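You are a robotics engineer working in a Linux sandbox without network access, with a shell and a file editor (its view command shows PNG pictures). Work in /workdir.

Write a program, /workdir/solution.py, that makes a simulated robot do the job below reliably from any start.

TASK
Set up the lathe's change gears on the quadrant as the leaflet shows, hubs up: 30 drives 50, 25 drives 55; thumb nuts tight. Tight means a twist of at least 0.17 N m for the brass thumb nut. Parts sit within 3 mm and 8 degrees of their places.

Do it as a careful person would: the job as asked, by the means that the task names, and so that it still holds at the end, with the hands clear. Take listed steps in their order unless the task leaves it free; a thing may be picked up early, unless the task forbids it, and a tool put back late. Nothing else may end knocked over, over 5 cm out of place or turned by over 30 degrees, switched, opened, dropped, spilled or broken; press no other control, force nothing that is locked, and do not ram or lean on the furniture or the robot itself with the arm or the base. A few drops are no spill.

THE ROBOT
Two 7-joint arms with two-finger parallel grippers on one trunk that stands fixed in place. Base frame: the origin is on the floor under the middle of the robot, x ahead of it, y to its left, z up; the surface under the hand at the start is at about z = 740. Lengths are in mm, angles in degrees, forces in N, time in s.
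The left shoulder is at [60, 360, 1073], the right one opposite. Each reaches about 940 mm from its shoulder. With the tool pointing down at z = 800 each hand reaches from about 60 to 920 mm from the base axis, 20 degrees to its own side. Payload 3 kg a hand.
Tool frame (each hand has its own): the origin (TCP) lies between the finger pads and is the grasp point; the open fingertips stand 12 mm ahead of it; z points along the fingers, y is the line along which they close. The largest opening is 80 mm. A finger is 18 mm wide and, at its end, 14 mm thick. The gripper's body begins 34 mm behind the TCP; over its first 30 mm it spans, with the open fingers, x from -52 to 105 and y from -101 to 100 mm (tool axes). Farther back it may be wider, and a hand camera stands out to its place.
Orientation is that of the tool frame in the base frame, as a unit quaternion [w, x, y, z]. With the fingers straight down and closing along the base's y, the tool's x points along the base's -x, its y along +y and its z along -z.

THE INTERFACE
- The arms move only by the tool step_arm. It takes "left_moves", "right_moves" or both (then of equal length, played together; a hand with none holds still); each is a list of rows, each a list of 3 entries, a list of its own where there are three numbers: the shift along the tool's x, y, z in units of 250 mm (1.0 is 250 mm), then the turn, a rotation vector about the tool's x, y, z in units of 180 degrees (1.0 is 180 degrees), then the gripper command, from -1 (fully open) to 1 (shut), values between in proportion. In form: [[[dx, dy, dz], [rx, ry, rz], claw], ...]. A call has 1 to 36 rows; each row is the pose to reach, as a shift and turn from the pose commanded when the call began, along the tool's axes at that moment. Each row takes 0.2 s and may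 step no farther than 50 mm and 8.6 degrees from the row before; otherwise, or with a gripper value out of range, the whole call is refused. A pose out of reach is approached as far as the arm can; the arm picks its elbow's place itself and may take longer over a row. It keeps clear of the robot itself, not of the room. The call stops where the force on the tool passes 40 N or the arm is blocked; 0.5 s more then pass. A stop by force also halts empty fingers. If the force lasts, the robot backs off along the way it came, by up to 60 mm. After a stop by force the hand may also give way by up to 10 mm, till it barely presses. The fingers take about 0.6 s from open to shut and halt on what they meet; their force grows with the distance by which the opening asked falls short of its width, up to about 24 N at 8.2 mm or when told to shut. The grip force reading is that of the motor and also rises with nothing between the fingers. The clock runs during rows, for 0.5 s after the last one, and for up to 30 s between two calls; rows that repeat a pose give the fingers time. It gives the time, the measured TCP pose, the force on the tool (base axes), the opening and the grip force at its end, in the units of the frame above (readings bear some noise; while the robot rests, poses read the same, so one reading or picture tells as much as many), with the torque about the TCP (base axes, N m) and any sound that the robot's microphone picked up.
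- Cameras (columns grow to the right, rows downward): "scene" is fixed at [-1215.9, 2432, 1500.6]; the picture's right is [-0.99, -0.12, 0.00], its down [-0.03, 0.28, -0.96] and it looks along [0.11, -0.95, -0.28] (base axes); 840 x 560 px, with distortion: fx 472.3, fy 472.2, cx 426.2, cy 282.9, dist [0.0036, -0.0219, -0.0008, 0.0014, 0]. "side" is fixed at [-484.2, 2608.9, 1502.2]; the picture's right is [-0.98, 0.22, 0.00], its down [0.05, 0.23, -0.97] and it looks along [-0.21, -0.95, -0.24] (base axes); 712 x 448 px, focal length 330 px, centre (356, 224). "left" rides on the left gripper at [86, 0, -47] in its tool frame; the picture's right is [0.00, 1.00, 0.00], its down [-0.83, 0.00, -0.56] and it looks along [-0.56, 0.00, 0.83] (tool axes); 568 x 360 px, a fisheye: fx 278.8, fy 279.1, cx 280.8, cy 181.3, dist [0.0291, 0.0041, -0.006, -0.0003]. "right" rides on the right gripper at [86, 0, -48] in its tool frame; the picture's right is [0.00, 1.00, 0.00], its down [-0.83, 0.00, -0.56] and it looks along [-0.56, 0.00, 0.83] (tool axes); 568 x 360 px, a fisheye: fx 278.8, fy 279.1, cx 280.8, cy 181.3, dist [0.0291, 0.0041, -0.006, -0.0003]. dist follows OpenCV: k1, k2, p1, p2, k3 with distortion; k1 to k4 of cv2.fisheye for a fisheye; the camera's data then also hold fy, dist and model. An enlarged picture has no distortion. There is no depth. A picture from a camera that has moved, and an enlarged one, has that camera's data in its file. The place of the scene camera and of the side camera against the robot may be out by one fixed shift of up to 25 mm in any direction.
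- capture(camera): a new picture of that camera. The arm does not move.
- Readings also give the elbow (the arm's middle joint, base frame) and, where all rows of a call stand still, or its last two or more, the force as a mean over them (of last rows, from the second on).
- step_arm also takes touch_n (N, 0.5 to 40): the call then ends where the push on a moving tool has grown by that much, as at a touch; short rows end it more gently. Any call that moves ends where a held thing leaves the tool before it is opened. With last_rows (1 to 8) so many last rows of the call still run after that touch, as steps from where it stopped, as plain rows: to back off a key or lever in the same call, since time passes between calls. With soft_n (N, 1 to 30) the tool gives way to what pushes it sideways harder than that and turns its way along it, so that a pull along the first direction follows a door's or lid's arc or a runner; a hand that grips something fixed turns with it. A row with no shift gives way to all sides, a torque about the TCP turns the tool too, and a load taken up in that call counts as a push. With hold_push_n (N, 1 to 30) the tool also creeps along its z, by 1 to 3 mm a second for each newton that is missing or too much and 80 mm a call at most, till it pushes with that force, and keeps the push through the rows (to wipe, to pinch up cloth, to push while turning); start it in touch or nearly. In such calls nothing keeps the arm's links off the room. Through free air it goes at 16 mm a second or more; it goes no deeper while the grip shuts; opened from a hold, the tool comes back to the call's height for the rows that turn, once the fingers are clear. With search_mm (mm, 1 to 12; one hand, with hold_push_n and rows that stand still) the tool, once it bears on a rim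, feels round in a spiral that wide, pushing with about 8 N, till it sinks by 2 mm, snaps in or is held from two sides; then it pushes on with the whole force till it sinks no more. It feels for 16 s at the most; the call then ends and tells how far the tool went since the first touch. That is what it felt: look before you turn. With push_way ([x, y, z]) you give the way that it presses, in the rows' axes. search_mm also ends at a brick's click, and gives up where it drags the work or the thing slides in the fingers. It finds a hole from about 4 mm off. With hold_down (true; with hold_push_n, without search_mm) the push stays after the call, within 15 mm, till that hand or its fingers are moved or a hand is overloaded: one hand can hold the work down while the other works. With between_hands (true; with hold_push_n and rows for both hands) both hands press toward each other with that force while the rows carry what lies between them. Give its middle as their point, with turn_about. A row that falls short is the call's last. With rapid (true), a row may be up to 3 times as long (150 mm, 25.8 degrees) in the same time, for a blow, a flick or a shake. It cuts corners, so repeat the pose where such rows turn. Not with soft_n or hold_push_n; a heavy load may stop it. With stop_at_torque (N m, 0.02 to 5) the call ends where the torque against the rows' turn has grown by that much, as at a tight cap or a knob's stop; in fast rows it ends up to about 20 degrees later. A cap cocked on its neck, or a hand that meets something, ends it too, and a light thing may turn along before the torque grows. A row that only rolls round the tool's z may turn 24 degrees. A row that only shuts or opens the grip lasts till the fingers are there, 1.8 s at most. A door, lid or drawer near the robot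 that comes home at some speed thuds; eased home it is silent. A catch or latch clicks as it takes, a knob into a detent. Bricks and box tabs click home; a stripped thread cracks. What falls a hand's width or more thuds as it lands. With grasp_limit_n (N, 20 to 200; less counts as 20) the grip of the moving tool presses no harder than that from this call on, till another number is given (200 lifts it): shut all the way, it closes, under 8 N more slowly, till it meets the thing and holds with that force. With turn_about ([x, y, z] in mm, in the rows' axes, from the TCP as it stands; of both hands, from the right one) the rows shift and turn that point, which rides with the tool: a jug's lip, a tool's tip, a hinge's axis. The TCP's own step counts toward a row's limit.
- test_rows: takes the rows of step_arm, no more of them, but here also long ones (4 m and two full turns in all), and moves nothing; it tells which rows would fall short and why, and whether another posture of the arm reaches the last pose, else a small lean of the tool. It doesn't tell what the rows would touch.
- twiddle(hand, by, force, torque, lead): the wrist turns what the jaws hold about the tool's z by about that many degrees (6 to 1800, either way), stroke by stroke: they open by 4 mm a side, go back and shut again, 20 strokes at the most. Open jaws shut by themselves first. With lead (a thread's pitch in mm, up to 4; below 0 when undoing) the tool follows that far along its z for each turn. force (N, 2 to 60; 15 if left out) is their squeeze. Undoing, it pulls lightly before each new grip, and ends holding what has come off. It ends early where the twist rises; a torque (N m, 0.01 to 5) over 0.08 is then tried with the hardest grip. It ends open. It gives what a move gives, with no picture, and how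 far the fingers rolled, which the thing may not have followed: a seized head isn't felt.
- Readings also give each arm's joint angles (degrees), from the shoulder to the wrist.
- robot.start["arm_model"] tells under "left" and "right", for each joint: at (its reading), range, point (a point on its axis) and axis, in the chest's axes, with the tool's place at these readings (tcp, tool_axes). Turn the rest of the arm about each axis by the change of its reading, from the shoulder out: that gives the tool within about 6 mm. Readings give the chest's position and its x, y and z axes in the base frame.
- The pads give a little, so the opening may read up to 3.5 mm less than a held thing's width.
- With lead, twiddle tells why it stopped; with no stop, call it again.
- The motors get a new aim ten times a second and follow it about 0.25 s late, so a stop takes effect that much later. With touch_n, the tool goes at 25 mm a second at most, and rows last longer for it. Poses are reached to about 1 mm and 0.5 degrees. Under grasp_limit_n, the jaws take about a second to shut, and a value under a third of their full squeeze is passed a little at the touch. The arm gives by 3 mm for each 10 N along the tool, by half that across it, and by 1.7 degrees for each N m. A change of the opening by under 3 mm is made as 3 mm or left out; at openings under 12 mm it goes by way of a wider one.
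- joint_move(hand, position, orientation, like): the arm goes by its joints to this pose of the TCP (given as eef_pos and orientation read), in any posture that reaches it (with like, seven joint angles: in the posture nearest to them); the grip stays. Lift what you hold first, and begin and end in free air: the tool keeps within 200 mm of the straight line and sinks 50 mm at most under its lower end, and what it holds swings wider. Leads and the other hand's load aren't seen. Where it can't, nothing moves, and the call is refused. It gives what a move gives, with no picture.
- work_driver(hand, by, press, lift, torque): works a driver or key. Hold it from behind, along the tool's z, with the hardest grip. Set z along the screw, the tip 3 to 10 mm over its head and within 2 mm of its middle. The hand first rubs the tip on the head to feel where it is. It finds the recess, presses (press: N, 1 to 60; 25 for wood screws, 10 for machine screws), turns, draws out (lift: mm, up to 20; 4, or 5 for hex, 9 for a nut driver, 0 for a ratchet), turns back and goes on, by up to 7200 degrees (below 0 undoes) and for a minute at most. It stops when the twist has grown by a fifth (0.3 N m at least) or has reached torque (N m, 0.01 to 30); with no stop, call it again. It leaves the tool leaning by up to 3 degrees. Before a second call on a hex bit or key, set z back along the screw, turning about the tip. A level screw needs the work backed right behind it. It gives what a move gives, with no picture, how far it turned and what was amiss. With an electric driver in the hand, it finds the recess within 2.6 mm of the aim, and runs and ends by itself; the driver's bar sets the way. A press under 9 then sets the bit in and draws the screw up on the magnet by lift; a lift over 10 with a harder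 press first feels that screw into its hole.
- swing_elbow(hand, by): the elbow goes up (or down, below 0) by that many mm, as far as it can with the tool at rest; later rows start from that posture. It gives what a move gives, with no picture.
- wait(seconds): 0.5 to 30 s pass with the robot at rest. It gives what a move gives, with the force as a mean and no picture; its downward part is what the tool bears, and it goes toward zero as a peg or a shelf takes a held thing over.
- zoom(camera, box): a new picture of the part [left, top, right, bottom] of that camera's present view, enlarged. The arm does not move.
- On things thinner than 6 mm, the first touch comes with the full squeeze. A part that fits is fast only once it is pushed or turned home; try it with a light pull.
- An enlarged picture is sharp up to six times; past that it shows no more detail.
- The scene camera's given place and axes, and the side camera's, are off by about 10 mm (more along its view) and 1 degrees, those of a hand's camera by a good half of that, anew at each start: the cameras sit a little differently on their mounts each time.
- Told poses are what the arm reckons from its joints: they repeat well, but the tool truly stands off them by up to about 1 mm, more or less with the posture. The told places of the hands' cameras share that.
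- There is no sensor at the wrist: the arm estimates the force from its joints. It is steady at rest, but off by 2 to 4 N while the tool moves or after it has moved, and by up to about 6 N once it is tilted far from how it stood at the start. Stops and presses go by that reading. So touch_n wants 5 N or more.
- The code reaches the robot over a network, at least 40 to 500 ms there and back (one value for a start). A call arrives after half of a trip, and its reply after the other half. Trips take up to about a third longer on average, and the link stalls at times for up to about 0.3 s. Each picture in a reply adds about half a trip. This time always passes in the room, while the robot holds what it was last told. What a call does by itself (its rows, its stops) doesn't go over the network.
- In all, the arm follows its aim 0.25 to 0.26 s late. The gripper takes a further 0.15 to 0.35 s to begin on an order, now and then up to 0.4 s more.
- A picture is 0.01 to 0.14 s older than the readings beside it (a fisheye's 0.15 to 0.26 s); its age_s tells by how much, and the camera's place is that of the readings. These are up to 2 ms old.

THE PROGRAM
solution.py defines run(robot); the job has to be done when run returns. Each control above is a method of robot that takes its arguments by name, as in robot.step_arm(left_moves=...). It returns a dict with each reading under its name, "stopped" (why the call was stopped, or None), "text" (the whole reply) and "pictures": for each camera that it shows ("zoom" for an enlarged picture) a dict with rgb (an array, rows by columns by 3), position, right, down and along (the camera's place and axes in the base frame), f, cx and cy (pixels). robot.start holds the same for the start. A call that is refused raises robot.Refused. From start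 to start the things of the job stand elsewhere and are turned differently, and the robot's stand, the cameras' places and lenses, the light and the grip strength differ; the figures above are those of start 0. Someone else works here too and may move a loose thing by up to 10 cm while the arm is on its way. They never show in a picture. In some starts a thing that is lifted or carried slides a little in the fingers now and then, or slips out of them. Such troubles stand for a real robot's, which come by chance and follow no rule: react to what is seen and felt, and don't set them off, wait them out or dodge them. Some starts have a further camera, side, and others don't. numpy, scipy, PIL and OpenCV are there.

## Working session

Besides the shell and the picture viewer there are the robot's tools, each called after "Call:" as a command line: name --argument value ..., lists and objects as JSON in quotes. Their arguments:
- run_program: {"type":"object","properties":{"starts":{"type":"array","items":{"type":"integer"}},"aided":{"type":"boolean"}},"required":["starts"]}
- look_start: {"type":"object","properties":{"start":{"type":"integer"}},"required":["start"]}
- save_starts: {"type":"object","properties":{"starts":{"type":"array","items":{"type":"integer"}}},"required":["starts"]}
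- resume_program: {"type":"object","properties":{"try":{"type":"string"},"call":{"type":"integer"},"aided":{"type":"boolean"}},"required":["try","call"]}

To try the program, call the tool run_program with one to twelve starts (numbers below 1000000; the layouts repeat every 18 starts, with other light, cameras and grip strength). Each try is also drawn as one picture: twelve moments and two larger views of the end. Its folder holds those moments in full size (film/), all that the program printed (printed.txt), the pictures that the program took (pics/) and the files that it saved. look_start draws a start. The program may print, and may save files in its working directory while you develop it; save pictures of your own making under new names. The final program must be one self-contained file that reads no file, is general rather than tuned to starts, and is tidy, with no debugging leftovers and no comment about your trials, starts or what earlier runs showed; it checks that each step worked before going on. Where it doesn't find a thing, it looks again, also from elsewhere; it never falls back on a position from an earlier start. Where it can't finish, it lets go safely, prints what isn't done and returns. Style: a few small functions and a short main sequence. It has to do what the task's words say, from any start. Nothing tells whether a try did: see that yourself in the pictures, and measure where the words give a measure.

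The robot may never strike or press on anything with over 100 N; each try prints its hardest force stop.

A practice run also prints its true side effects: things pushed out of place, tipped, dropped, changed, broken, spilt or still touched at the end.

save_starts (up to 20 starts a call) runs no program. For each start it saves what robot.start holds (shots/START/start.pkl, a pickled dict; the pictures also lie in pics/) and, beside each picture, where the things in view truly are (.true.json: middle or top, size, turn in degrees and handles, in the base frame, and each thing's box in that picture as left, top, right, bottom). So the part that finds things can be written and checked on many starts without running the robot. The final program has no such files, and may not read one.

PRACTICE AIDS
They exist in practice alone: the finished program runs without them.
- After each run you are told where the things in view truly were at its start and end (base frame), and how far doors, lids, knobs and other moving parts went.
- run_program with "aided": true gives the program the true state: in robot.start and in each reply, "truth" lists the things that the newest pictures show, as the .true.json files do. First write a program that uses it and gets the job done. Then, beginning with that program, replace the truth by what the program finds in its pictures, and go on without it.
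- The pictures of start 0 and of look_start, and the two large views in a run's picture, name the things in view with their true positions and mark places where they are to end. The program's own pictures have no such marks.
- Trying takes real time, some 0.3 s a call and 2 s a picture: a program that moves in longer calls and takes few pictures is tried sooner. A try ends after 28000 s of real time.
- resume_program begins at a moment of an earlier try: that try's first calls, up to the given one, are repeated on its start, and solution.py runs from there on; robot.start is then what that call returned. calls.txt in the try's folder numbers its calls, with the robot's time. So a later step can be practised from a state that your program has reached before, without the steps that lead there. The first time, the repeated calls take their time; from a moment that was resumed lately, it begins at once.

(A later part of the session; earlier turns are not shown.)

Call:
run_program --starts '[0]'

```text
start 0: the program ran to its end; ended at 7 s after 9 calls; force stops 0; side effects: none; picture: runs/002_start0/film.png
truly, at the start (base frame, mm): twenty five tooth gear middle [733.0, -126.0, 757.0], turned -99.0 degrees; thirty tooth gear middle [792.0, 234.0, 757.0], turned -170.0 degrees; fifty tooth gear middle [828.0, 331.0, 757.0], turned 65.0 degrees; fifty five tooth gear middle [790.0, -195.0, 757.0], turned -90.0 degrees; bronze spacer middle [620.0, 348.0, 757.0], turned 19.0 degrees; bronze spacer middle [821.0, 137.0, 757.0], turned -170.0 degrees; black stud washer middle [635.0, 260.0, 759.0], turned -90.0 degrees; black stud washer middle [635.0, 200.0, 759.0], turned -90.0 degrees; black stud washer middle [635.0, 140.0, 759.0], turned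 -90.0 degrees; brass thumb nut middle [549.0, -104.0, 746.0], turned 71.0 degrees; brass thumb nut middle [592.0, -213.0, 755.0], turned 150.0 degrees; brass thumb nut middle [657.0, -138.0, 755.0], turned -105.0 degrees; gear quadrant middle [740.0, 55.0, 790.0], turned -90.0 degrees; forty tooth gear middle [695.0, -195.0, 757.0], turned -90.0 degrees; gear kit board middle [720.0, 55.0, 751.0], turned -90.0 degrees; yellow duster middle [728.0, 525.0, 766.0], its own corners [[703.0, 480.0, 741.0], [618.0, 539.0, 744.0], [763.0, 518.0, 810.0], [779.0, 438.0, 747.0]], 19% lying open
truly, at the end (base frame, mm): twenty five tooth gear middle [733.0, -126.0, 757.0], turned -99.0 degrees; thirty tooth gear middle [792.0, 234.0, 757.0], turned -170.0 degrees; fifty tooth gear middle [828.0, 331.0, 757.0], turned 65.0 degrees; fifty five tooth gear middle [790.0, -195.0, 757.0], turned -90.0 degrees; bronze spacer middle [620.0, 348.0, 757.0], turned 19.0 degrees; bronze spacer middle [821.0, 137.0, 757.0], turned -170.0 degrees; black stud washer middle [635.0, 260.0, 759.0], turned -90.0 degrees; black stud washer middle [635.0, 200.0, 759.0], turned -90.0 degrees; black stud washer middle [635.0, 140.0, 759.0], turned -90.0 degrees; brass thumb nut middle [549.0, -104.0, 746.0], turned 71.0 degrees; brass thumb nut middle [592.0, -213.0, 755.0], turned 150.0 degrees; brass thumb nut middle [657.0, -138.0, 755.0], turned -105.0 degrees; gear quadrant middle [740.0, 55.0, 790.0], turned -90.0 degrees; gear kit board middle [720.0, 55.0, 751.0], turned -90.0 degrees; gear leaflet middle [977.0, 18.0, 873.0], turned -90.0 degrees; forty tooth gear middle [695.0, -195.0, 757.0], turned -90.0 degrees
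227.1, 287.0, 1344.1]
right_eef_pos: [434.1, -216.9, 1064.9]
right_orientation: [0.0, 0.0, 1.0, 0.0]
right_ft_force: [0.1, 0.0, 1.3]
right_torque: [0.07, 0.04, 0.04]
right_gripper_width: 80.0
right_grasp_force: 0.0
right_joint angles: [-7.7, -28.4, 26.8, 145.2, 14.1, 61.3, 9.3]
right_elbow: [-19.9, -312.0, 1386.1]
left joints allow a turn about the tool's z of: [270.0, -80.0]
chest position: [-0.1, -0.1, 1073.0]
chest axes: [[1.0, -0.0002, 0.0001], [0.0002, 1.0, -0.0001], [-0.0001, 0.0001, 1.0]]
[]
taken
1.12 times; it has an f, cx and cy of its own {'position': array([ 601.4,   55.9, 1056.1]), 'right': array([2.4e-03, 1.0e+00, 9.0e-04]), 'down': array([ 0.5092, -0.0021,  0.8606]), 'along': array([ 0.8606, -0.0017, -0.5092]), 'f': 312.8, 'cx': 276.8, 'cy': 286.6, 'age_s': 0.188, 'rgb': (568, 568, 3)}
time_s: 4.9
left_eef_pos: [699.5, 54.4, 1050.1]
left_orientation: [-0.175, 0.003, 0.985, 0.001]
left_ft_force: [0.1, -1.2, 0.5]
left_torque: [-0.13, 0.15, -0.03]
left_gripper_width: 80.0
left_grasp_force: 0.0
left_joint angles: [18.8, 57.3, 12.8, 31.2, -1.7, 110.3, 26.8]
left_elbow: [346.9, 243.1, 1175.8]
left hand out of reach, approached as far as the arm can: row 7 (row 7: the arm is stretched; short by 0.0 mm and 5.0 degrees)
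right_eef_pos: [434.1, -216.8, 1064.8]
right_orientation: [0.0, 0.0, 1.0, 0.0]
right_ft_force: [1.2, -0.2, 1.2]
right_torque: [-0.11, -0.01, -0.04]
right_gripper_width: 80.0
right_grasp_force: 0.0
right_joint angles: [-7.7, -28.4, 26.8, 145.2, 14.1, 61.4, 9.3]
right_elbow: [-19.9, -312.0, 1386.1]
left joints allow a turn about the tool's z of: [240.0, -90.0]
chest position: [-0.1, -0.0, 1073.0]
chest axes: [[1.0, 0.0, 0.0], [0.0, 1.0, -0.0001], [0.0, 0.0001, 1.0]]
[]
time_s: 7.0
left_eef_pos: [712.7, 54.6, 901.5]
left_orientation: [0.042, 0.002, 0.999, 0.001]
left_ft_force: [1.2, 0.3, 1.1]
left_torque: [-0.17, 0.03, -0.16]
left_gripper_width: 80.0
left_grasp_force: 0.0
left_joint angles: [18.3, 39.0, 8.8, 88.4, -10.1, 49.0, 31.2]
left_elbow: [305.1, 266.2, 1267.1]
right_eef_pos: [434.2, -216.7, 1064.8]
right_orientation: [0.0, -0.001, 1.0, 0.0]
right_ft_force: [1.7, 1.0, 1.4]
right_torque: [-0.12, 0.24, 0.01]
right_gripper_width: 80.0
right_grasp_force: 0.0
right_joint angles: [-7.7, -28.4, 26.8, 145.2, 14.1, 61.3, 9.3]
right_elbow: [-19.9, -312.0, 1386.1]
left joints allow a turn about the tool's z of: [260.0, -110.0]
chest position: [0.0, -0.0, 1073.0]
chest axes: [[1.0, 0.0, -0.0001], [0.0, 1.0, -0.0001], [0.0001, 0.0001, 1.0]]
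[]
```

```bash
cd /workdir; ls -R runs/002_start0; cat runs/002_start0/calls.txt; head -30 runs/002_start0/printed.txt
```

```text
runs/002_start0:
calls.txt
film
film.png
pics
printed.txt
solution.py

runs/002_start0/film:
00_0s.png
01_0s.png
02_0s.png
03_5s.png
04_5s.png
05_5s.png
06_5s.png
07_5s.png
08_5s.png
09_7s.png
10_7s.png
11_7s.png

runs/002_start0/pics:
000_left.json
000_left.png
000_right.json
000_right.png
000_scene.json
000_scene.png
000_side.json
000_side.png
002_left.json
002_left.png
003_zoom.json
003_zoom.png
005_left.json
005_left.png
006_zoom.json
006_zoom.png
009_left.json
009_left.png
010_zoom.json
010_zoom.png
1 2.0 s step_arm
2 2.1 s capture
3 2.3 s zoom
4 4.9 s step_arm
5 5.0 s capture
6 5.2 s zoom
7 7.0 s step_arm
8 7.1 s capture
9 7.3 s zoom
time_s: 2.0
left_eef_pos: [699.5, 54.1, 1050.3]
left_orientation: [0.217, 0.002, 0.976, 0.0]
left_ft_force: [-0.2, 1.5, 2.2]
left_torque: [-0.06, -0.19, -0.04]
left_gripper_width: 80.0
left_grasp_force: 0.1
left_joint angles: [20.2, 19.3, 7.3, 103.0, -22.4, 37.1, 42.0]
left_elbow: [227.1, 287.0, 1344.1]
right_eef_pos: [434.1, -216.9, 1064.9]
right_orientation: [0.0, 0.0, 1.0, 0.0]
right_ft_force: [0.1, 0.0, 1.3]
right_torque: [0.07, 0.04, 0.04]
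right_gripper_width: 80.0
right_grasp_force: 0.0
right_joint angles: [-7.7, -28.4, 26.8, 145.2, 14.1, 61.3, 9.3]
right_elbow: [-19.9, -312.0, 1386.1]
left joints allow a turn about the tool's z of: [270.0, -80.0]
chest position: [-0.1, -0.1, 1073.0]
chest axes: [[1.0, -0.0002, 0.0001], [0.0002, 1.0, -0.0001], [-0.0001, 0.0001, 1.0]]
[]
taken
1.12 times; it has an f, cx and cy of its own {'position': array([ 601.4,   55.9, 1056.1]), 'right': array([2.4e-03, 1.0e+00, 9.0e-04]), 'down': array([ 0.5092, -0.0021,  0.8606]), 'along': array([ 0.8606, -0.0017, -0.5092]), 'f': 312.8, 'cx': 276.8, 'cy': 286.6, 'age_s': 0.188, 'rgb': (568, 568, 3)}
time_s: 4.9
left_eef_pos: [699.5, 54.4, 1050.1]
left_orientation: [-0.175, 0.003, 0.985, 0.001]
left_ft_force: [0.1, -1.2, 0.5]
left_torque: [-0.13, 0.15, -0.03]
left_gripper_width: 80.0
left_grasp_force: 0.0
```

View /workdir/runs/002_start0/pics/006_zoom.png

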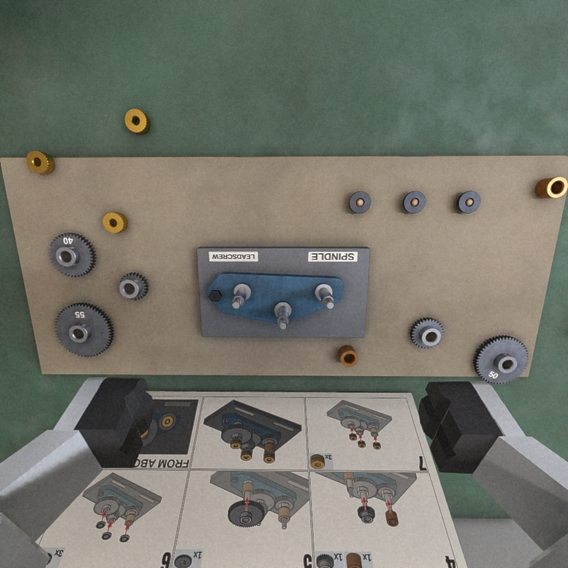

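View /workdir/runs/002_start0/film.png

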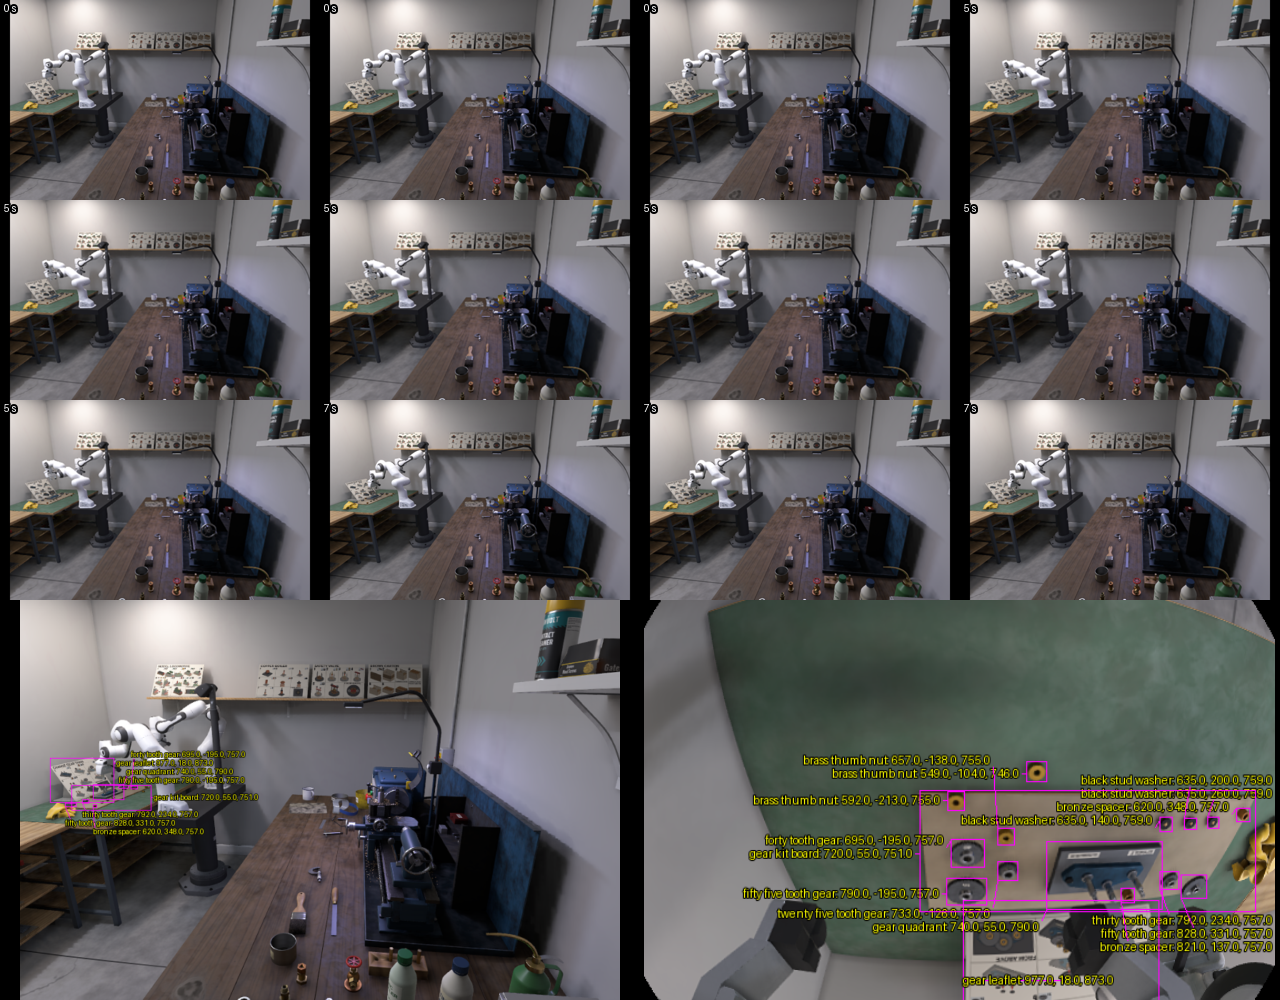

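View /workdir/runs/002_start0/pics/003_zoom.png

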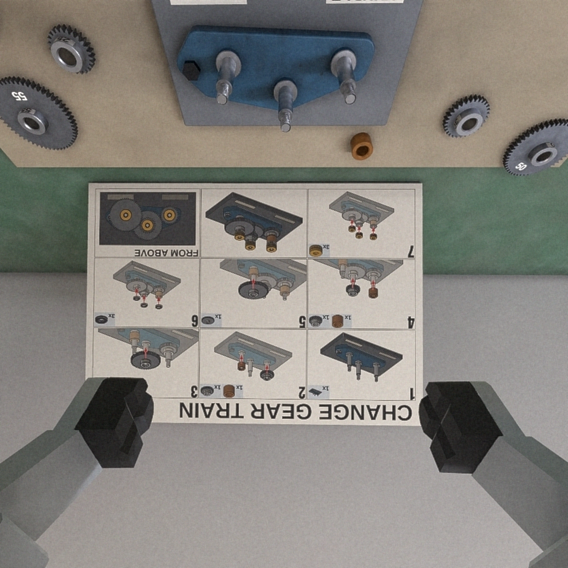

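```bash
cd /workdir; cat > explore_base.py <<'E'
import numpy as np, cv2, pickle
from scipy.spatial.transform import Rotation as Rot
def R_of(q): return Rot.from_quat([q[1],q[2],q[3],q[0]]).as_matrix()
DOWN=np.diag([-1.,1,-1])
def tilt(a): return DOWN@Rot.from_euler('y',a,degrees=True).as_matrix()
class Arm:
    def __init__(s,robot,h):
        s.r=robot;s.h=h;s.p=np.array(robot.start[h+'_eef_pos']);s.R=R_of(robot.start[h+'_orientation']);s.g=-1
    def go(s,p,R=None,**k):
        R=s.R if R is None else R
        d=s.R.T@(np.array(p)-s.p); rv=Rot.from_matrix(s.R.T@R).as_rotvec(degrees=True)
        n=int(max(1,np.ceil(np.linalg.norm(d)/40),np.ceil(np.linalg.norm(rv)/8)))
        rows=[[list(d*i/n/250),list(rv*i/n/180),s.g] for i in range(1,n+1)]
        rows+=rows[-1:]
        o=s.r.step_arm(**{s.h+'_moves':rows},**k); s.p=np.array(p,float); s.R=R
        print(s.h,np.round(p,1),o[s.h+'_eef_pos'],o[s.h+'_orientation'],o['stopped'],[l for l in o['text'].split('\n') if 'reach' in l])
        return o
def proj(c,P):
    P=np.atleast_2d(P)-c['position']; X=np.stack([P@c['right'],P@c['down'],P@c['along']],-1)
    if c.get('model')=='fisheye':
        r=np.hypot(X[:,0],X[:,1]); t=np.arctan2(r,X[:,2]); k=c['dist']
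        td=t*(1+k[0]*t**2+k[1]*t**4+k[2]*t**6+k[3]*t**8); s=td/np.maximum(r,1e-9)
        return np.stack([c['cx']+c['f']*X[:,0]*s,c['cy']+c['fy']*X[:,1]*s],-1)
    return np.stack([c['cx']+c['f']*X[:,0]/X[:,2],c['cy']+c['f']*X[:,1]/X[:,2]],-1)
def zoom_at(robot,h,c,P,half):
    u,v=proj(c,np.array(P,float))[0]
    z=robot.zoom(camera=h,box=[int(u-half),int(v-half),int(u+half),int(v+half)])
    print(z['text'],z['pictures']['zoom']['rgb'].shape,z['pictures']['zoom']['f'])
    return z['pictures']['zoom']
E
cp explore_base.py solution.py; cat >> solution.py <<'E'
def run(robot):
    L=Arm(robot,'left')
    o=L.go([700,30,1050],tilt(-25))
    c=robot.capture(camera='left')['pictures']['left']
    for j in range(3):
        for i in range(3):
            u=[160,255,350][i]; v=[125,190,250][j]
            z=robot.zoom(camera='left',box=[u-55,v-40,u+55,v+40]); print(z['text'],z['pictures']['zoom']['rgb'].shape)
    o=L.go([700,55,880],tilt(-15))
    c=robot.capture(camera='left')['pictures']['left']
    zoom_at(robot,'left',c,[745,55,800],100)
    o=L.go([790,55,880],tilt(0))
    c=robot.capture(camera='left')['pictures']['left']
    zoom_at(robot,'left',c,[745,55,800],130)
    zoom_at(robot,'left',c,[735,105,800],50)
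    zoom_at(robot,'left',c,[760,55,800],50)
    zoom_at(robot,'left',c,[735,5,800],50)
    o=L.go([790,234,880],tilt(0))
    o=L.go([810,234,830],tilt(0))
    c=robot.capture(camera='left')['pictures']['left']
    zoom_at(robot,'left',c,[792,234,760],55)
    zoom_at(robot,'left',c,[821,137,760],45)
    o=L.go([660,200,830],tilt(0))
    c=robot.capture(camera='left')['pictures']['left']
    zoom_at(robot,'left',c,[635,200,760],45)
    o=L.go([560,-104,880],tilt(0))
    o=L.go([560,-104,810],tilt(0))
    c=robot.capture(camera='left')['pictures']['left']
    zoom_at(robot,'left',c,[549,-104,746],45)
E
```

```text
(no output)
```

Call:
run_program --starts '[0]'

```text
start 0: the program crashed; ended at 8 s after 17 calls; force stops 0; side effects: none; picture: runs/003_start0/film.png
truly, at the start (base frame, mm): twenty five tooth gear middle [733.0, -126.0, 757.0], turned -99.0 degrees; thirty tooth gear middle [792.0, 234.0, 757.0], turned -170.0 degrees; fifty tooth gear middle [828.0, 331.0, 757.0], turned 65.0 degrees; fifty five tooth gear middle [790.0, -195.0, 757.0], turned -90.0 degrees; bronze spacer middle [620.0, 348.0, 757.0], turned 19.0 degrees; bronze spacer middle [821.0, 137.0, 757.0], turned -170.0 degrees; black stud washer middle [635.0, 260.0, 759.0], turned -90.0 degrees; black stud washer middle [635.0, 200.0, 759.0], turned -90.0 degrees; black stud washer middle [635.0, 140.0, 759.0], turned -90.0 degrees; brass thumb nut middle [549.0, -104.0, 746.0], turned 71.0 degrees; brass thumb nut middle [592.0, -213.0, 755.0], turned 150.0 degrees; brass thumb nut middle [657.0, -138.0, 755.0], turned -105.0 degrees; gear quadrant middle [740.0, 55.0, 790.0], turned -90.0 degrees; forty tooth gear middle [695.0, -195.0, 757.0], turned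 -90.0 degrees; gear kit board middle [720.0, 55.0, 751.0], turned -90.0 degrees; yellow duster middle [728.0, 525.0, 766.0], its own corners [[703.0, 480.0, 741.0], [618.0, 539.0, 744.0], [763.0, 518.0, 810.0], [779.0, 438.0, 747.0]], 19% lying open
truly, at the end (base frame, mm): twenty five tooth gear middle [733.0, -126.0, 757.0], turned -99.0 degrees; thirty tooth gear middle [792.0, 234.0, 757.0], turned -170.0 degrees; fifty tooth gear middle [828.0, 331.0, 757.0], turned 65.0 degrees; fifty five tooth gear middle [790.0, -195.0, 757.0], turned -90.0 degrees; bronze spacer middle [620.0, 348.0, 757.0], turned 19.0 degrees; bronze spacer middle [821.0, 137.0, 757.0], turned -170.0 degrees; black stud washer middle [635.0, 260.0, 759.0], turned -90.0 degrees; black stud washer middle [635.0, 200.0, 759.0], turned -90.0 degrees; black stud washer middle [635.0, 140.0, 759.0], turned -90.0 degrees; brass thumb nut middle [549.0, -104.0, 746.0], turned 71.0 degrees; brass thumb nut middle [592.0, -213.0, 755.0], turned 150.0 degrees; brass thumb nut middle [657.0, -138.0, 755.0], turned -105.0 degrees; gear quadrant middle [740.0, 55.0, 790.0], turned -90.0 degrees; gear kit board middle [720.0, 55.0, 751.0], turned -90.0 degrees; gear leaflet middle [977.0, 18.0, 873.0], turned -90.0 degrees; forty tooth gear middle [695.0, -195.0, 757.0], turned -90.0 degrees
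left [ 700   30 1050] [699.3, 29.0, 1050.1] [0.216, -0.001, 0.976, -0.001] None []
3.99 times; it has an f, cx and cy of its own (568, 568, 3)
4.87 times; it has an f, cx and cy of its own (568, 568, 3)
4.60 times; it has an f, cx and cy of its own (568, 568, 3)
4.19 times; it has an f, cx and cy of its own (568, 568, 3)
5.02 times; it has an f, cx and cy of its own (568, 568, 3)
4.76 times; it has an f, cx and cy of its own (568, 568, 3)
3.92 times; it has an f, cx and cy of its own (568, 568, 3)
4.82 times; it has an f, cx and cy of its own (568, 568, 3)
4.55 times; it has an f, cx and cy of its own (568, 568, 3)
left [700  55 880] [700.2, 55.0, 879.5] [0.131, 0.003, 0.991, 0.0] None []
2.56 times; it has an f, cx and cy of its own (568, 568, 3) 714.0
left [790  55 880] [790.7, 54.9, 880.6] [0.001, 0.001, 1.0, -0.002] None []
Traceback (most recent call last):
  File "solution.py", line 43, in run
    zoom_at(robot,'left',c,[745,55,800],130)
    ~~~~~~~^^^^^^^^^^^^^^^^^^^^^^^^^^^^^^^^^
  File "solution.py", line 27, in zoom_at
    z=robot.zoom(camera=h,box=[int(u-half),int(v-half),int(u+half),int(v+half)])
Refused: -29 is not a number from 0 to 360
```

```bash
cd /workdir; ls runs/003_start0/pics; python3 -c "
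import cv2,numpy as np
ims=[cv2.imread(f'runs/003_start0/pics/{i:03d}_zoom.png') for i in range(3,12)]
M=np.vstack([np.hstack([im[60:508] for im in ims[j*3:j*3+3]]) for j in range(3)])
cv2.imwrite('my/leaflet.png',M[::-1,::-1])
"
```

```text
000_left.json
000_left.png
000_right.json
000_right.png
000_scene.json
000_scene.png
000_side.json
000_side.png
002_left.json
002_left.png
003_zoom.json
003_zoom.png
004_zoom.json
004_zoom.png
005_zoom.json
005_zoom.png
006_zoom.json
006_zoom.png
007_zoom.json
007_zoom.png
008_zoom.json
008_zoom.png
009_zoom.json
009_zoom.png
010_zoom.json
010_zoom.png
011_zoom.json
011_zoom.png
014_left.json
014_left.png
015_zoom.json
015_zoom.png
017_left.json
017_left.png
```

View /workdir/my/leaflet.png

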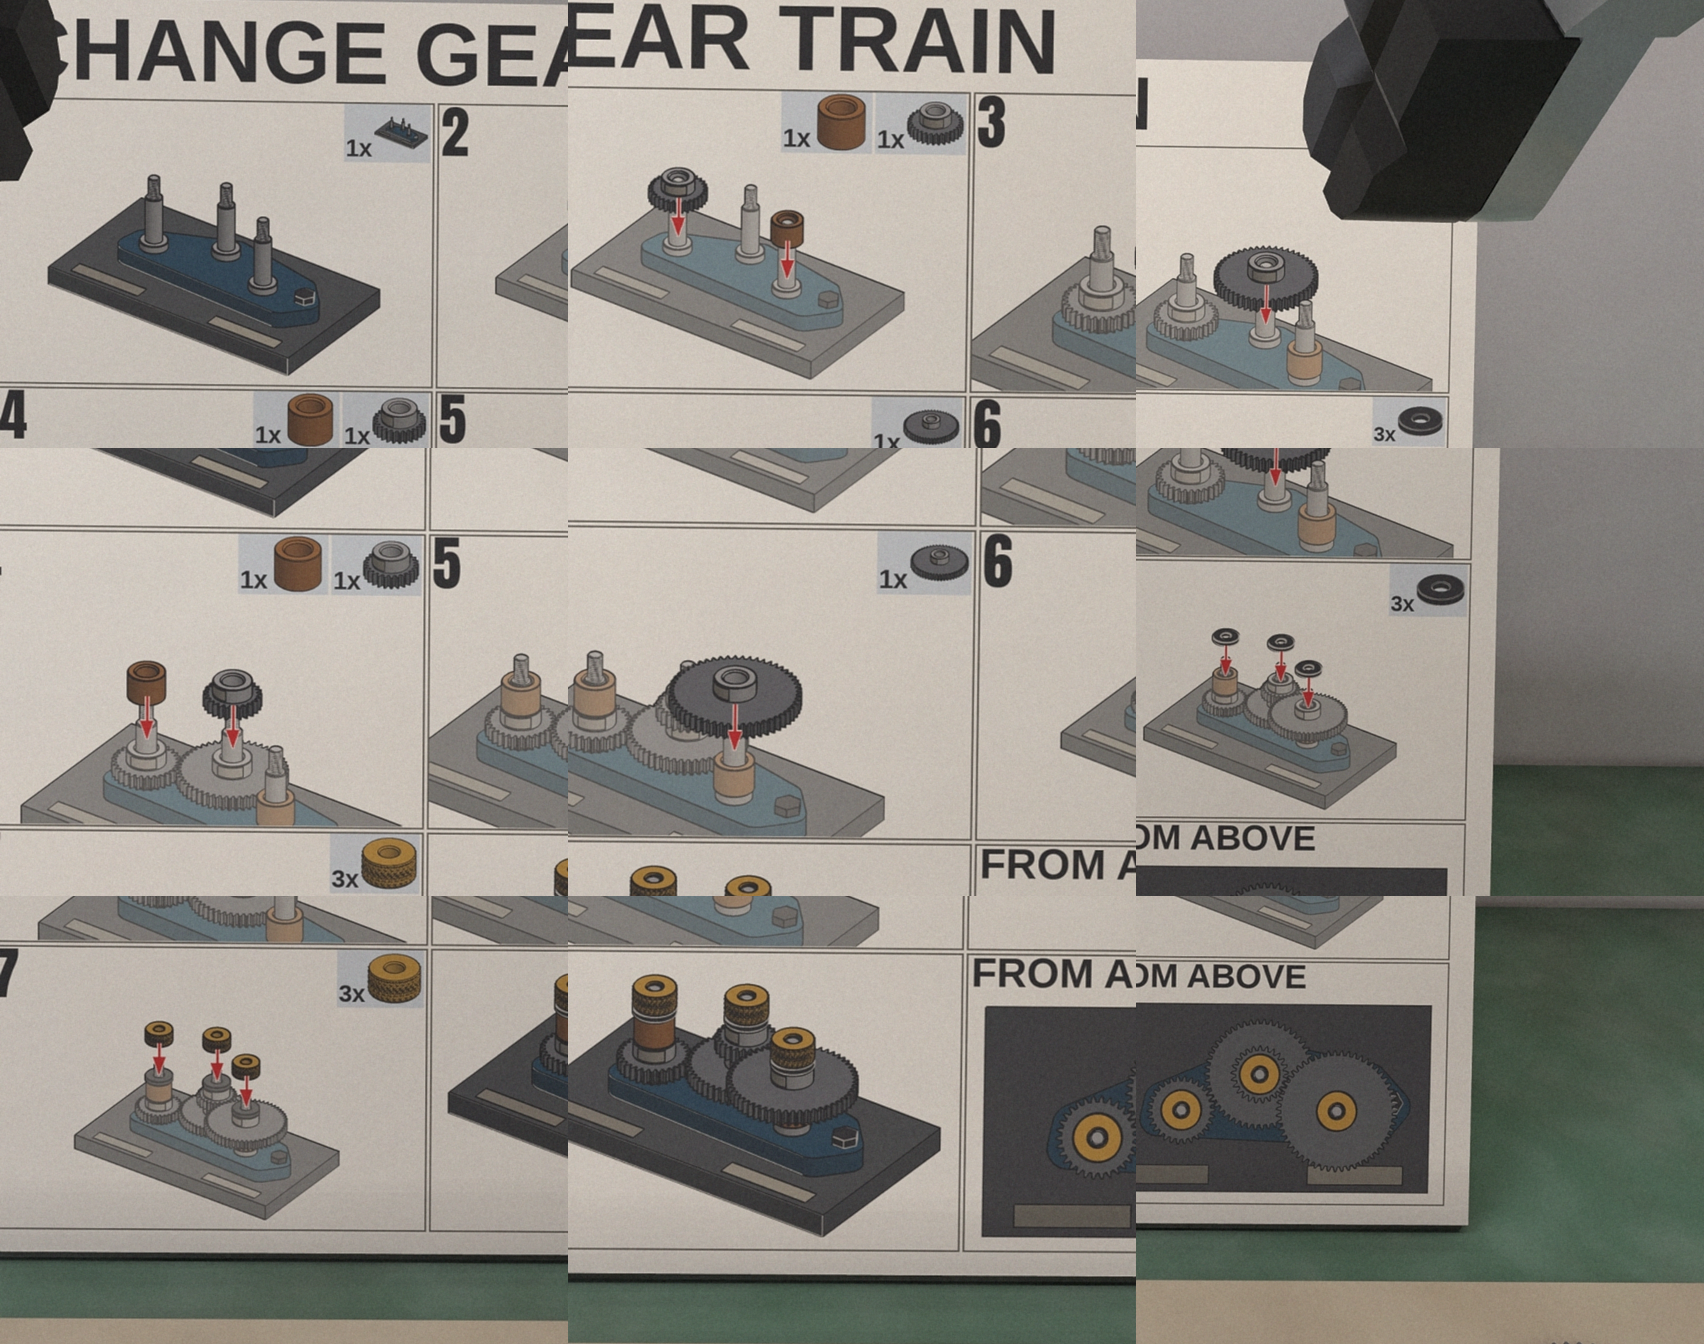

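```bash
cd /workdir; python3 - <<'E'
s=open('explore_base.py').read()
s=s.replace("z=robot.zoom(camera=h,box=[int(u-half),int(v-half),int(u+half),int(v+half)])","u=np.clip(u,half,568-half);v=np.clip(v,half,360-half)\n    z=robot.zoom(camera=h,box=[int(u-half),int(v-half),int(u+half),int(v+half)])")
open('explore_base.py','w').write(s)
E
cp explore_base.py solution.py; cat >> solution.py <<'E'
def run(robot):
    L=Arm(robot,'left')
    o=L.go([700,55,880],tilt(-15))
    c=robot.capture(camera='left')['pictures']['left']
    zoom_at(robot,'left',c,[745,55,800],100)
    o=L.go([760,55,880],tilt(0))
    c=robot.capture(camera='left')['pictures']['left']
    zoom_at(robot,'left',c,[745,55,800],130)
    zoom_at(robot,'left',c,[735,100,805],50)
    zoom_at(robot,'left',c,[760,55,805],50)
    zoom_at(robot,'left',c,[735,10,805],50)
    o=L.go([790,234,880],tilt(0))
    o=L.go([810,234,830],tilt(0))
    c=robot.capture(camera='left')['pictures']['left']
    zoom_at(robot,'left',c,[792,234,760],55)
    zoom_at(robot,'left',c,[821,137,760],45)
    zoom_at(robot,'left',c,[828,331,760],60)
    o=L.go([660,200,830],tilt(0))
    c=robot.capture(camera='left')['pictures']['left']
    zoom_at(robot,'left',c,[635,200,760],45)
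    o=L.go([560,-104,880],tilt(0))
    o=L.go([560,-104,810],tilt(0))
    c=robot.capture(camera='left')['pictures']['left']
    zoom_at(robot,'left',c,[549,-104,746],45)
E
```

```text
(no output)
```

Call:
run_program --starts '[0]' --aided true

```text
start 0: the program ran to its end; ended at 16 s after 22 calls; force stops 0; side effects: none; picture: runs/004_start0/film.png
truly, at the start (base frame, mm): twenty five tooth gear middle [733.0, -126.0, 757.0], turned -99.0 degrees; thirty tooth gear middle [792.0, 234.0, 757.0], turned -170.0 degrees; fifty tooth gear middle [828.0, 331.0, 757.0], turned 65.0 degrees; fifty five tooth gear middle [790.0, -195.0, 757.0], turned -90.0 degrees; bronze spacer middle [620.0, 348.0, 757.0], turned 19.0 degrees; bronze spacer middle [821.0, 137.0, 757.0], turned -170.0 degrees; black stud washer middle [635.0, 260.0, 759.0], turned -90.0 degrees; black stud washer middle [635.0, 200.0, 759.0], turned -90.0 degrees; black stud washer middle [635.0, 140.0, 759.0], turned -90.0 degrees; brass thumb nut middle [549.0, -104.0, 746.0], turned 71.0 degrees; brass thumb nut middle [592.0, -213.0, 755.0], turned 150.0 degrees; brass thumb nut middle [657.0, -138.0, 755.0], turned -105.0 degrees; gear quadrant middle [740.0, 55.0, 790.0], turned -90.0 degrees; forty tooth gear middle [695.0, -195.0, 757.0], turned -90.0 degrees; gear kit board middle [720.0, 55.0, 751.0], turned -90.0 degrees; yellow duster middle [728.0, 525.0, 766.0], its own corners [[703.0, 480.0, 741.0], [618.0, 539.0, 744.0], [763.0, 518.0, 810.0], [779.0, 438.0, 747.0]], 19% lying open
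truly, at the end (base frame, mm): twenty five tooth gear middle [733.0, -126.0, 757.0], turned -99.0 degrees; thirty tooth gear middle [792.0, 234.0, 757.0], turned -170.0 degrees; fifty tooth gear middle [828.0, 331.0, 757.0], turned 65.0 degrees; fifty five tooth gear middle [790.0, -195.0, 757.0], turned -90.0 degrees; bronze spacer middle [620.0, 348.0, 757.0], turned 19.0 degrees; black stud washer middle [635.0, 200.0, 759.0], turned -90.0 degrees; black stud washer middle [635.0, 140.0, 759.0], turned -90.0 degrees; brass thumb nut middle [549.0, -104.0, 746.0], turned 71.0 degrees; brass thumb nut middle [592.0, -213.0, 755.0], turned 150.0 degrees; brass thumb nut middle [657.0, -138.0, 755.0], turned -105.0 degrees; forty tooth gear middle [695.0, -195.0, 757.0], turned -90.0 degrees; gear kit board middle [720.0, 55.0, 751.0], turned -90.0 degrees; gear quadrant middle [740.0, 55.0, 790.0], turned -90.0 degrees; gear leaflet middle [977.0, 18.0, 873.0], turned -90.0 degrees
left [700  55 880] [699.1, 54.3, 880.4] [0.129, -0.001, 0.992, 0.003] None []
2.56 times; it has an f, cx and cy of its own (568, 568, 3) 714.0
left [760  55 880] [760.0, 54.6, 879.9] [0.001, 0.001, 1.0, 0.0] None []
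1.83 times; it has an f, cx and cy of its own (568, 568, 3) 509.9
4.91 times; it has an f, cx and cy of its own (568, 568, 3) 1367.8
5.56 times; it has an f, cx and cy of its own (568, 568, 3) 1551.0
4.85 times; it has an f, cx and cy of its own (568, 568, 3) 1353.0
left [790 234 880] [789.8, 233.9, 880.2] [0.002, 0.0, 1.0, -0.001] None []
left [810 234 830] [810.2, 233.2, 830.0] [0.001, 0.001, 1.0, 0.0] None []
4.98 times; it has an f, cx and cy of its own (568, 568, 3) 1389.1
4.31 times; it has an f, cx and cy of its own (568, 568, 3) 1200.9
3.20 times; it has an f, cx and cy of its own (568, 568, 3) 893.0
left [660 200 830] [659.9, 199.4, 830.5] [0.002, 0.001, 1.0, 0.0] None []
6.11 times; it has an f, cx and cy of its own (568, 568, 3) 1703.2
left [ 560 -104  880] [559.5, -104.2, 880.2] [0.002, 0.001, 1.0, 0.0] None []
left [ 560 -104  810] [559.5, -103.9, 810.0] [0.002, 0.001, 1.0, 0.0] None []
6.20 times; it has an f, cx and cy of its own (568, 568, 3) 1729.1
```

```bash
cd /workdir; cat > mont.py <<'E'
import sys,cv2,numpy as np,glob
def mont(files,out,cols=3,size=None,label=True):
    ims=[]
    for f in files:
        im=cv2.imread(f) if isinstance(f,str) else f
        if size: im=cv2.resize(im,(size,int(size*im.shape[0]/im.shape[1])),interpolation=cv2.INTER_AREA)
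        im=im.copy()
        if label and isinstance(f,str): cv2.putText(im,f.split('/')[-1][:-4],(4,16),0,0.5,(0,255,255),1)
        ims.append(im)
    h=max(i.shape[0] for i in ims); w=max(i.shape[1] for i in ims)
    rows=(len(ims)+cols-1)//cols
    M=np.zeros((rows*h,cols*w,3),np.uint8)
    for k,im in enumerate(ims): M[k//cols*h:k//cols*h+im.shape[0],k%cols*w:k%cols*w+im.shape[1]]=im
    cv2.imwrite(out,M)
if __name__=='__main__':
    mont(sys.argv[4:],sys.argv[1],int(sys.argv[2]),int(sys.argv[3]) or None)
E
ls runs/004_start0/pics/*zoom.png; python3 mont.py my/parts.png 3 0 $(ls runs/004_start0/pics/*zoom.png | tail -9)
```

```text
runs/004_start0/pics/003_zoom.png
runs/004_start0/pics/006_zoom.png
runs/004_start0/pics/007_zoom.png
runs/004_start0/pics/008_zoom.png
runs/004_start0/pics/009_zoom.png
runs/004_start0/pics/014_zoom.png
runs/004_start0/pics/015_zoom.png
runs/004_start0/pics/016_zoom.png
runs/004_start0/pics/020_zoom.png
runs/004_start0/pics/025_zoom.png
```

View /workdir/my/parts.png

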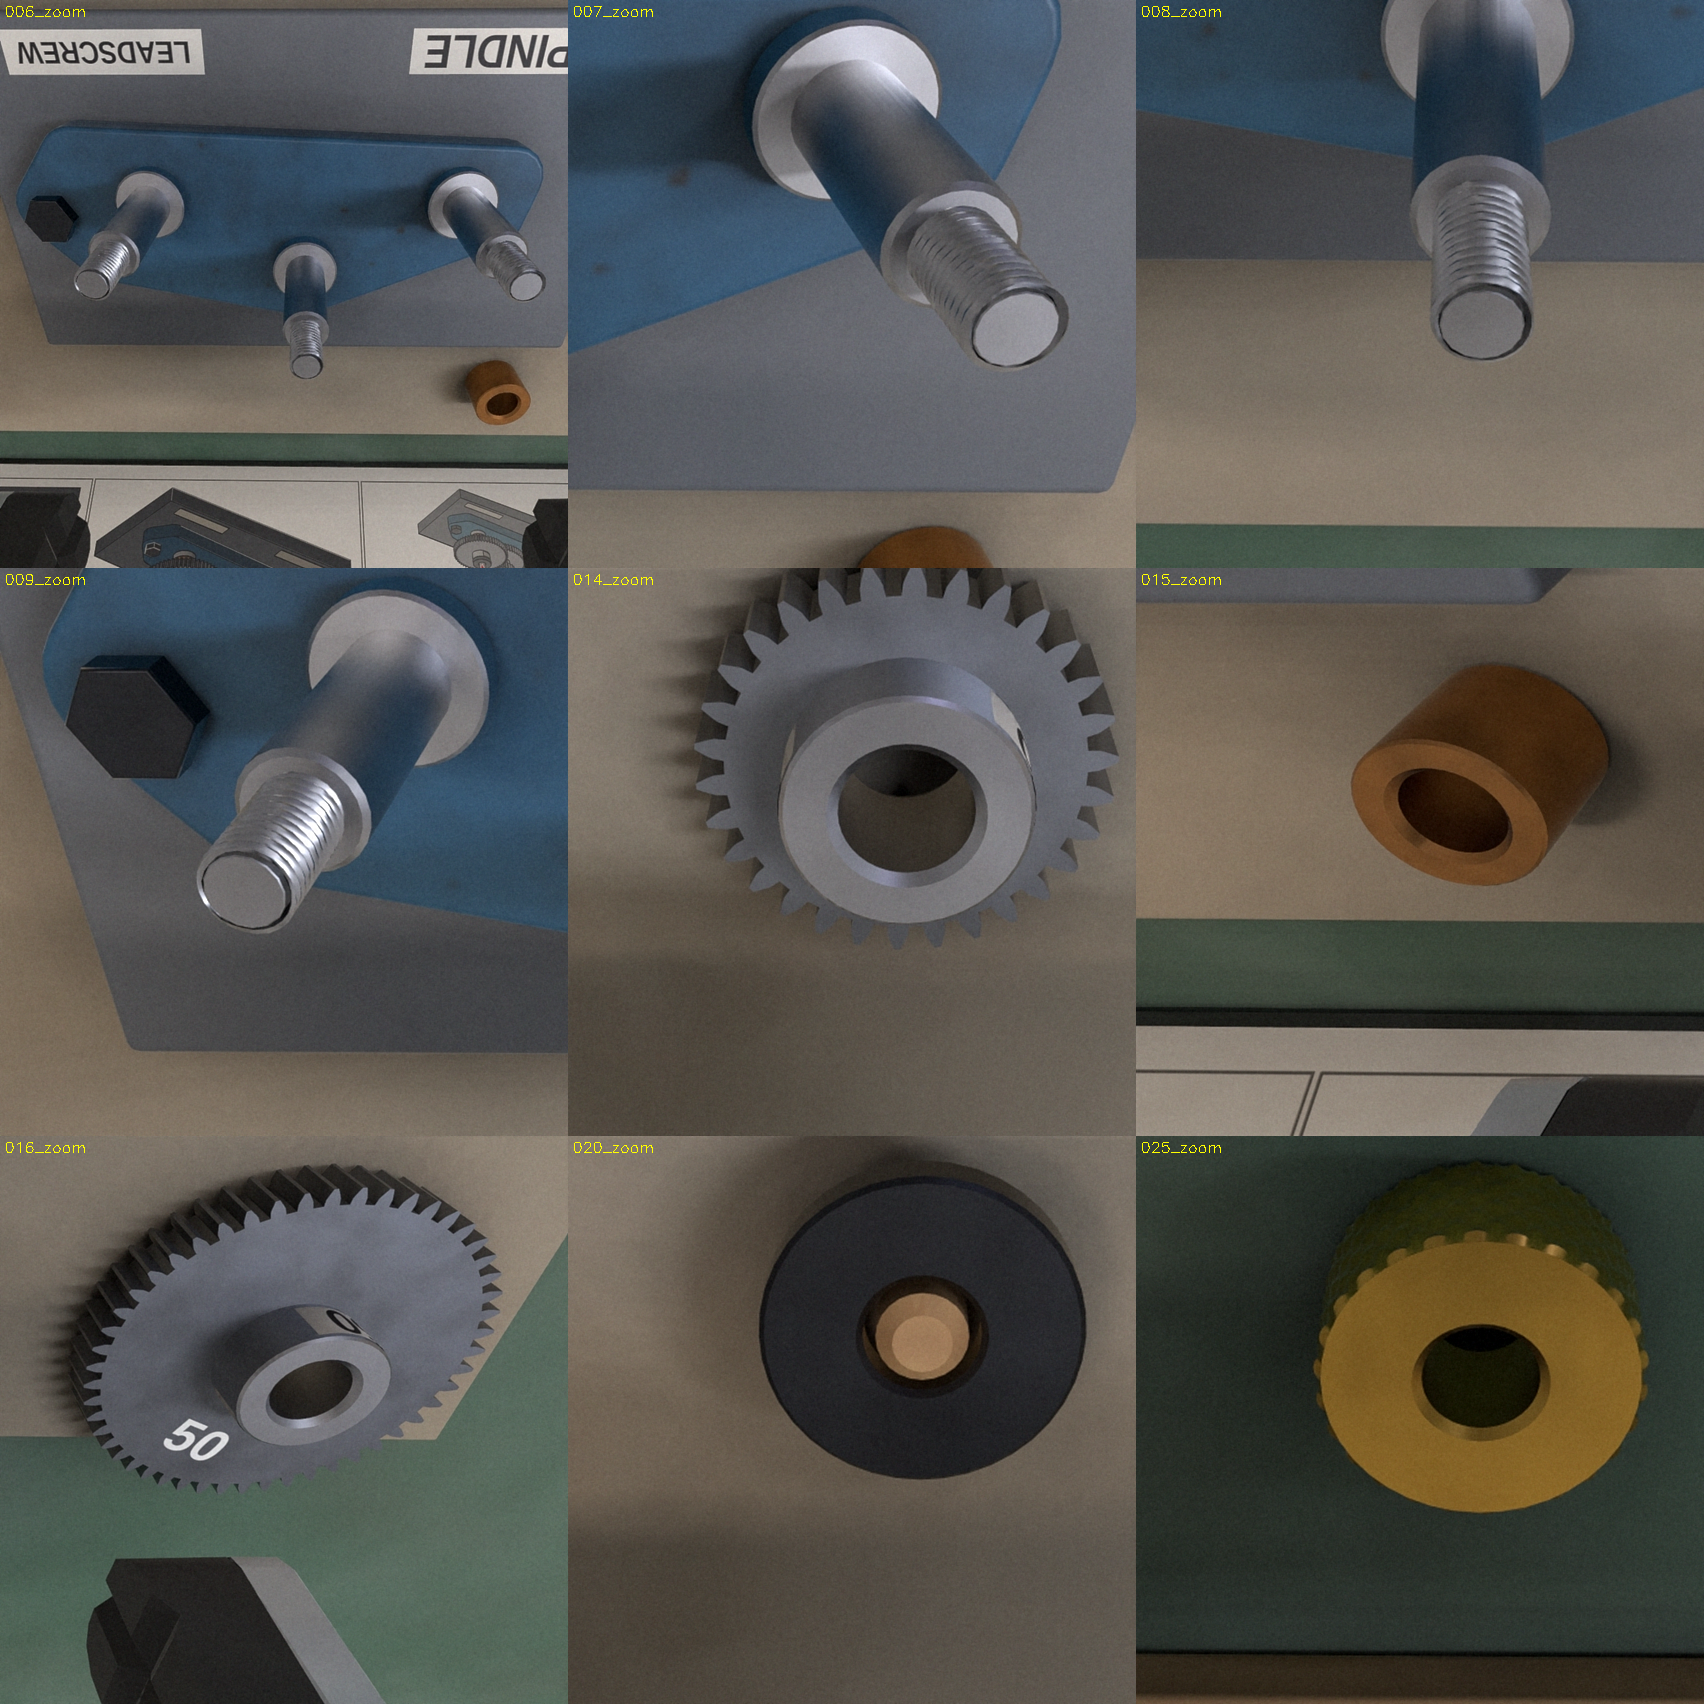

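```bash
cd /workdir; cat >> explore_base.py <<'E'
def yawed(a,t=0): return Rot.from_euler('z',a,degrees=True).as_matrix()@tilt(t)
def pose(o,h): return np.array(o[h+'_eef_pos']),R_of(o[h+'_orientation'])
E
cp explore_base.py solution.py; cat >> solution.py <<'E'
def run(robot):
    L=Arm(robot,'left'); D=[]
    for p,R in [([750,55,900],yawed(0)),([750,55,900],yawed(45)),([750,55,900],yawed(90)),([750,55,900],yawed(-45)),([750,55,900],yawed(-80)),([760,55,950],yawed(0,15)),([700,55,900],yawed(0,-20)),([700,55,870],yawed(0,0)),([720,120,900],yawed(-20,0))]:
        o=L.go(p,R)
        r=robot.capture(camera='left'); c=r['pictures']['left']
        if not D: print(r.keys())
        z=zoom_at(robot,'left',c,[742,55,800],135)
        D.append(dict(o={k:v for k,v in o.items() if k!='truth'},c=c,z=z))
    pickle.dump(D,open('calib.pkl','wb'))
    L.go([720,230,860],yawed(0)); L.go([710,260,800])
    F=[]
    for g in (-1,0,0.3,0.45,1):
        L.g=g; L.go(L.p); o=L.go(L.p); o=robot.wait(seconds=1)
        print('g',g,o['left_gripper_width'],o['left_grasp_force'],o['left_ft_force'])
        c=robot.capture(camera='left')['pictures']['left']
        z=zoom_at(robot,'left',c,L.p,70 if g>0 else 150)
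        F.append(dict(o={k:v for k,v in o.items() if k!='truth'},c=c,z=z))
        L.go([710,260,785])
        o=L.go([710,260,750],touch_n=6); print(o['text'] if g==-1 else '',o['left_ft_force'])
        o=robot.wait(seconds=1); print('rest',o['left_eef_pos'],o['left_ft_force'])
        L.p=np.array(o['left_eef_pos'])
        o=L.go(L.p+[0,0,30]); print('up',o['left_eef_pos'],L.p,o['left_ft_force'])
        L.p=np.array(o['left_eef_pos'])
        L.go([710,260,800])
    pickle.dump(F,open('fingers.pkl','wb'))
E
```

```text
(no output)
```

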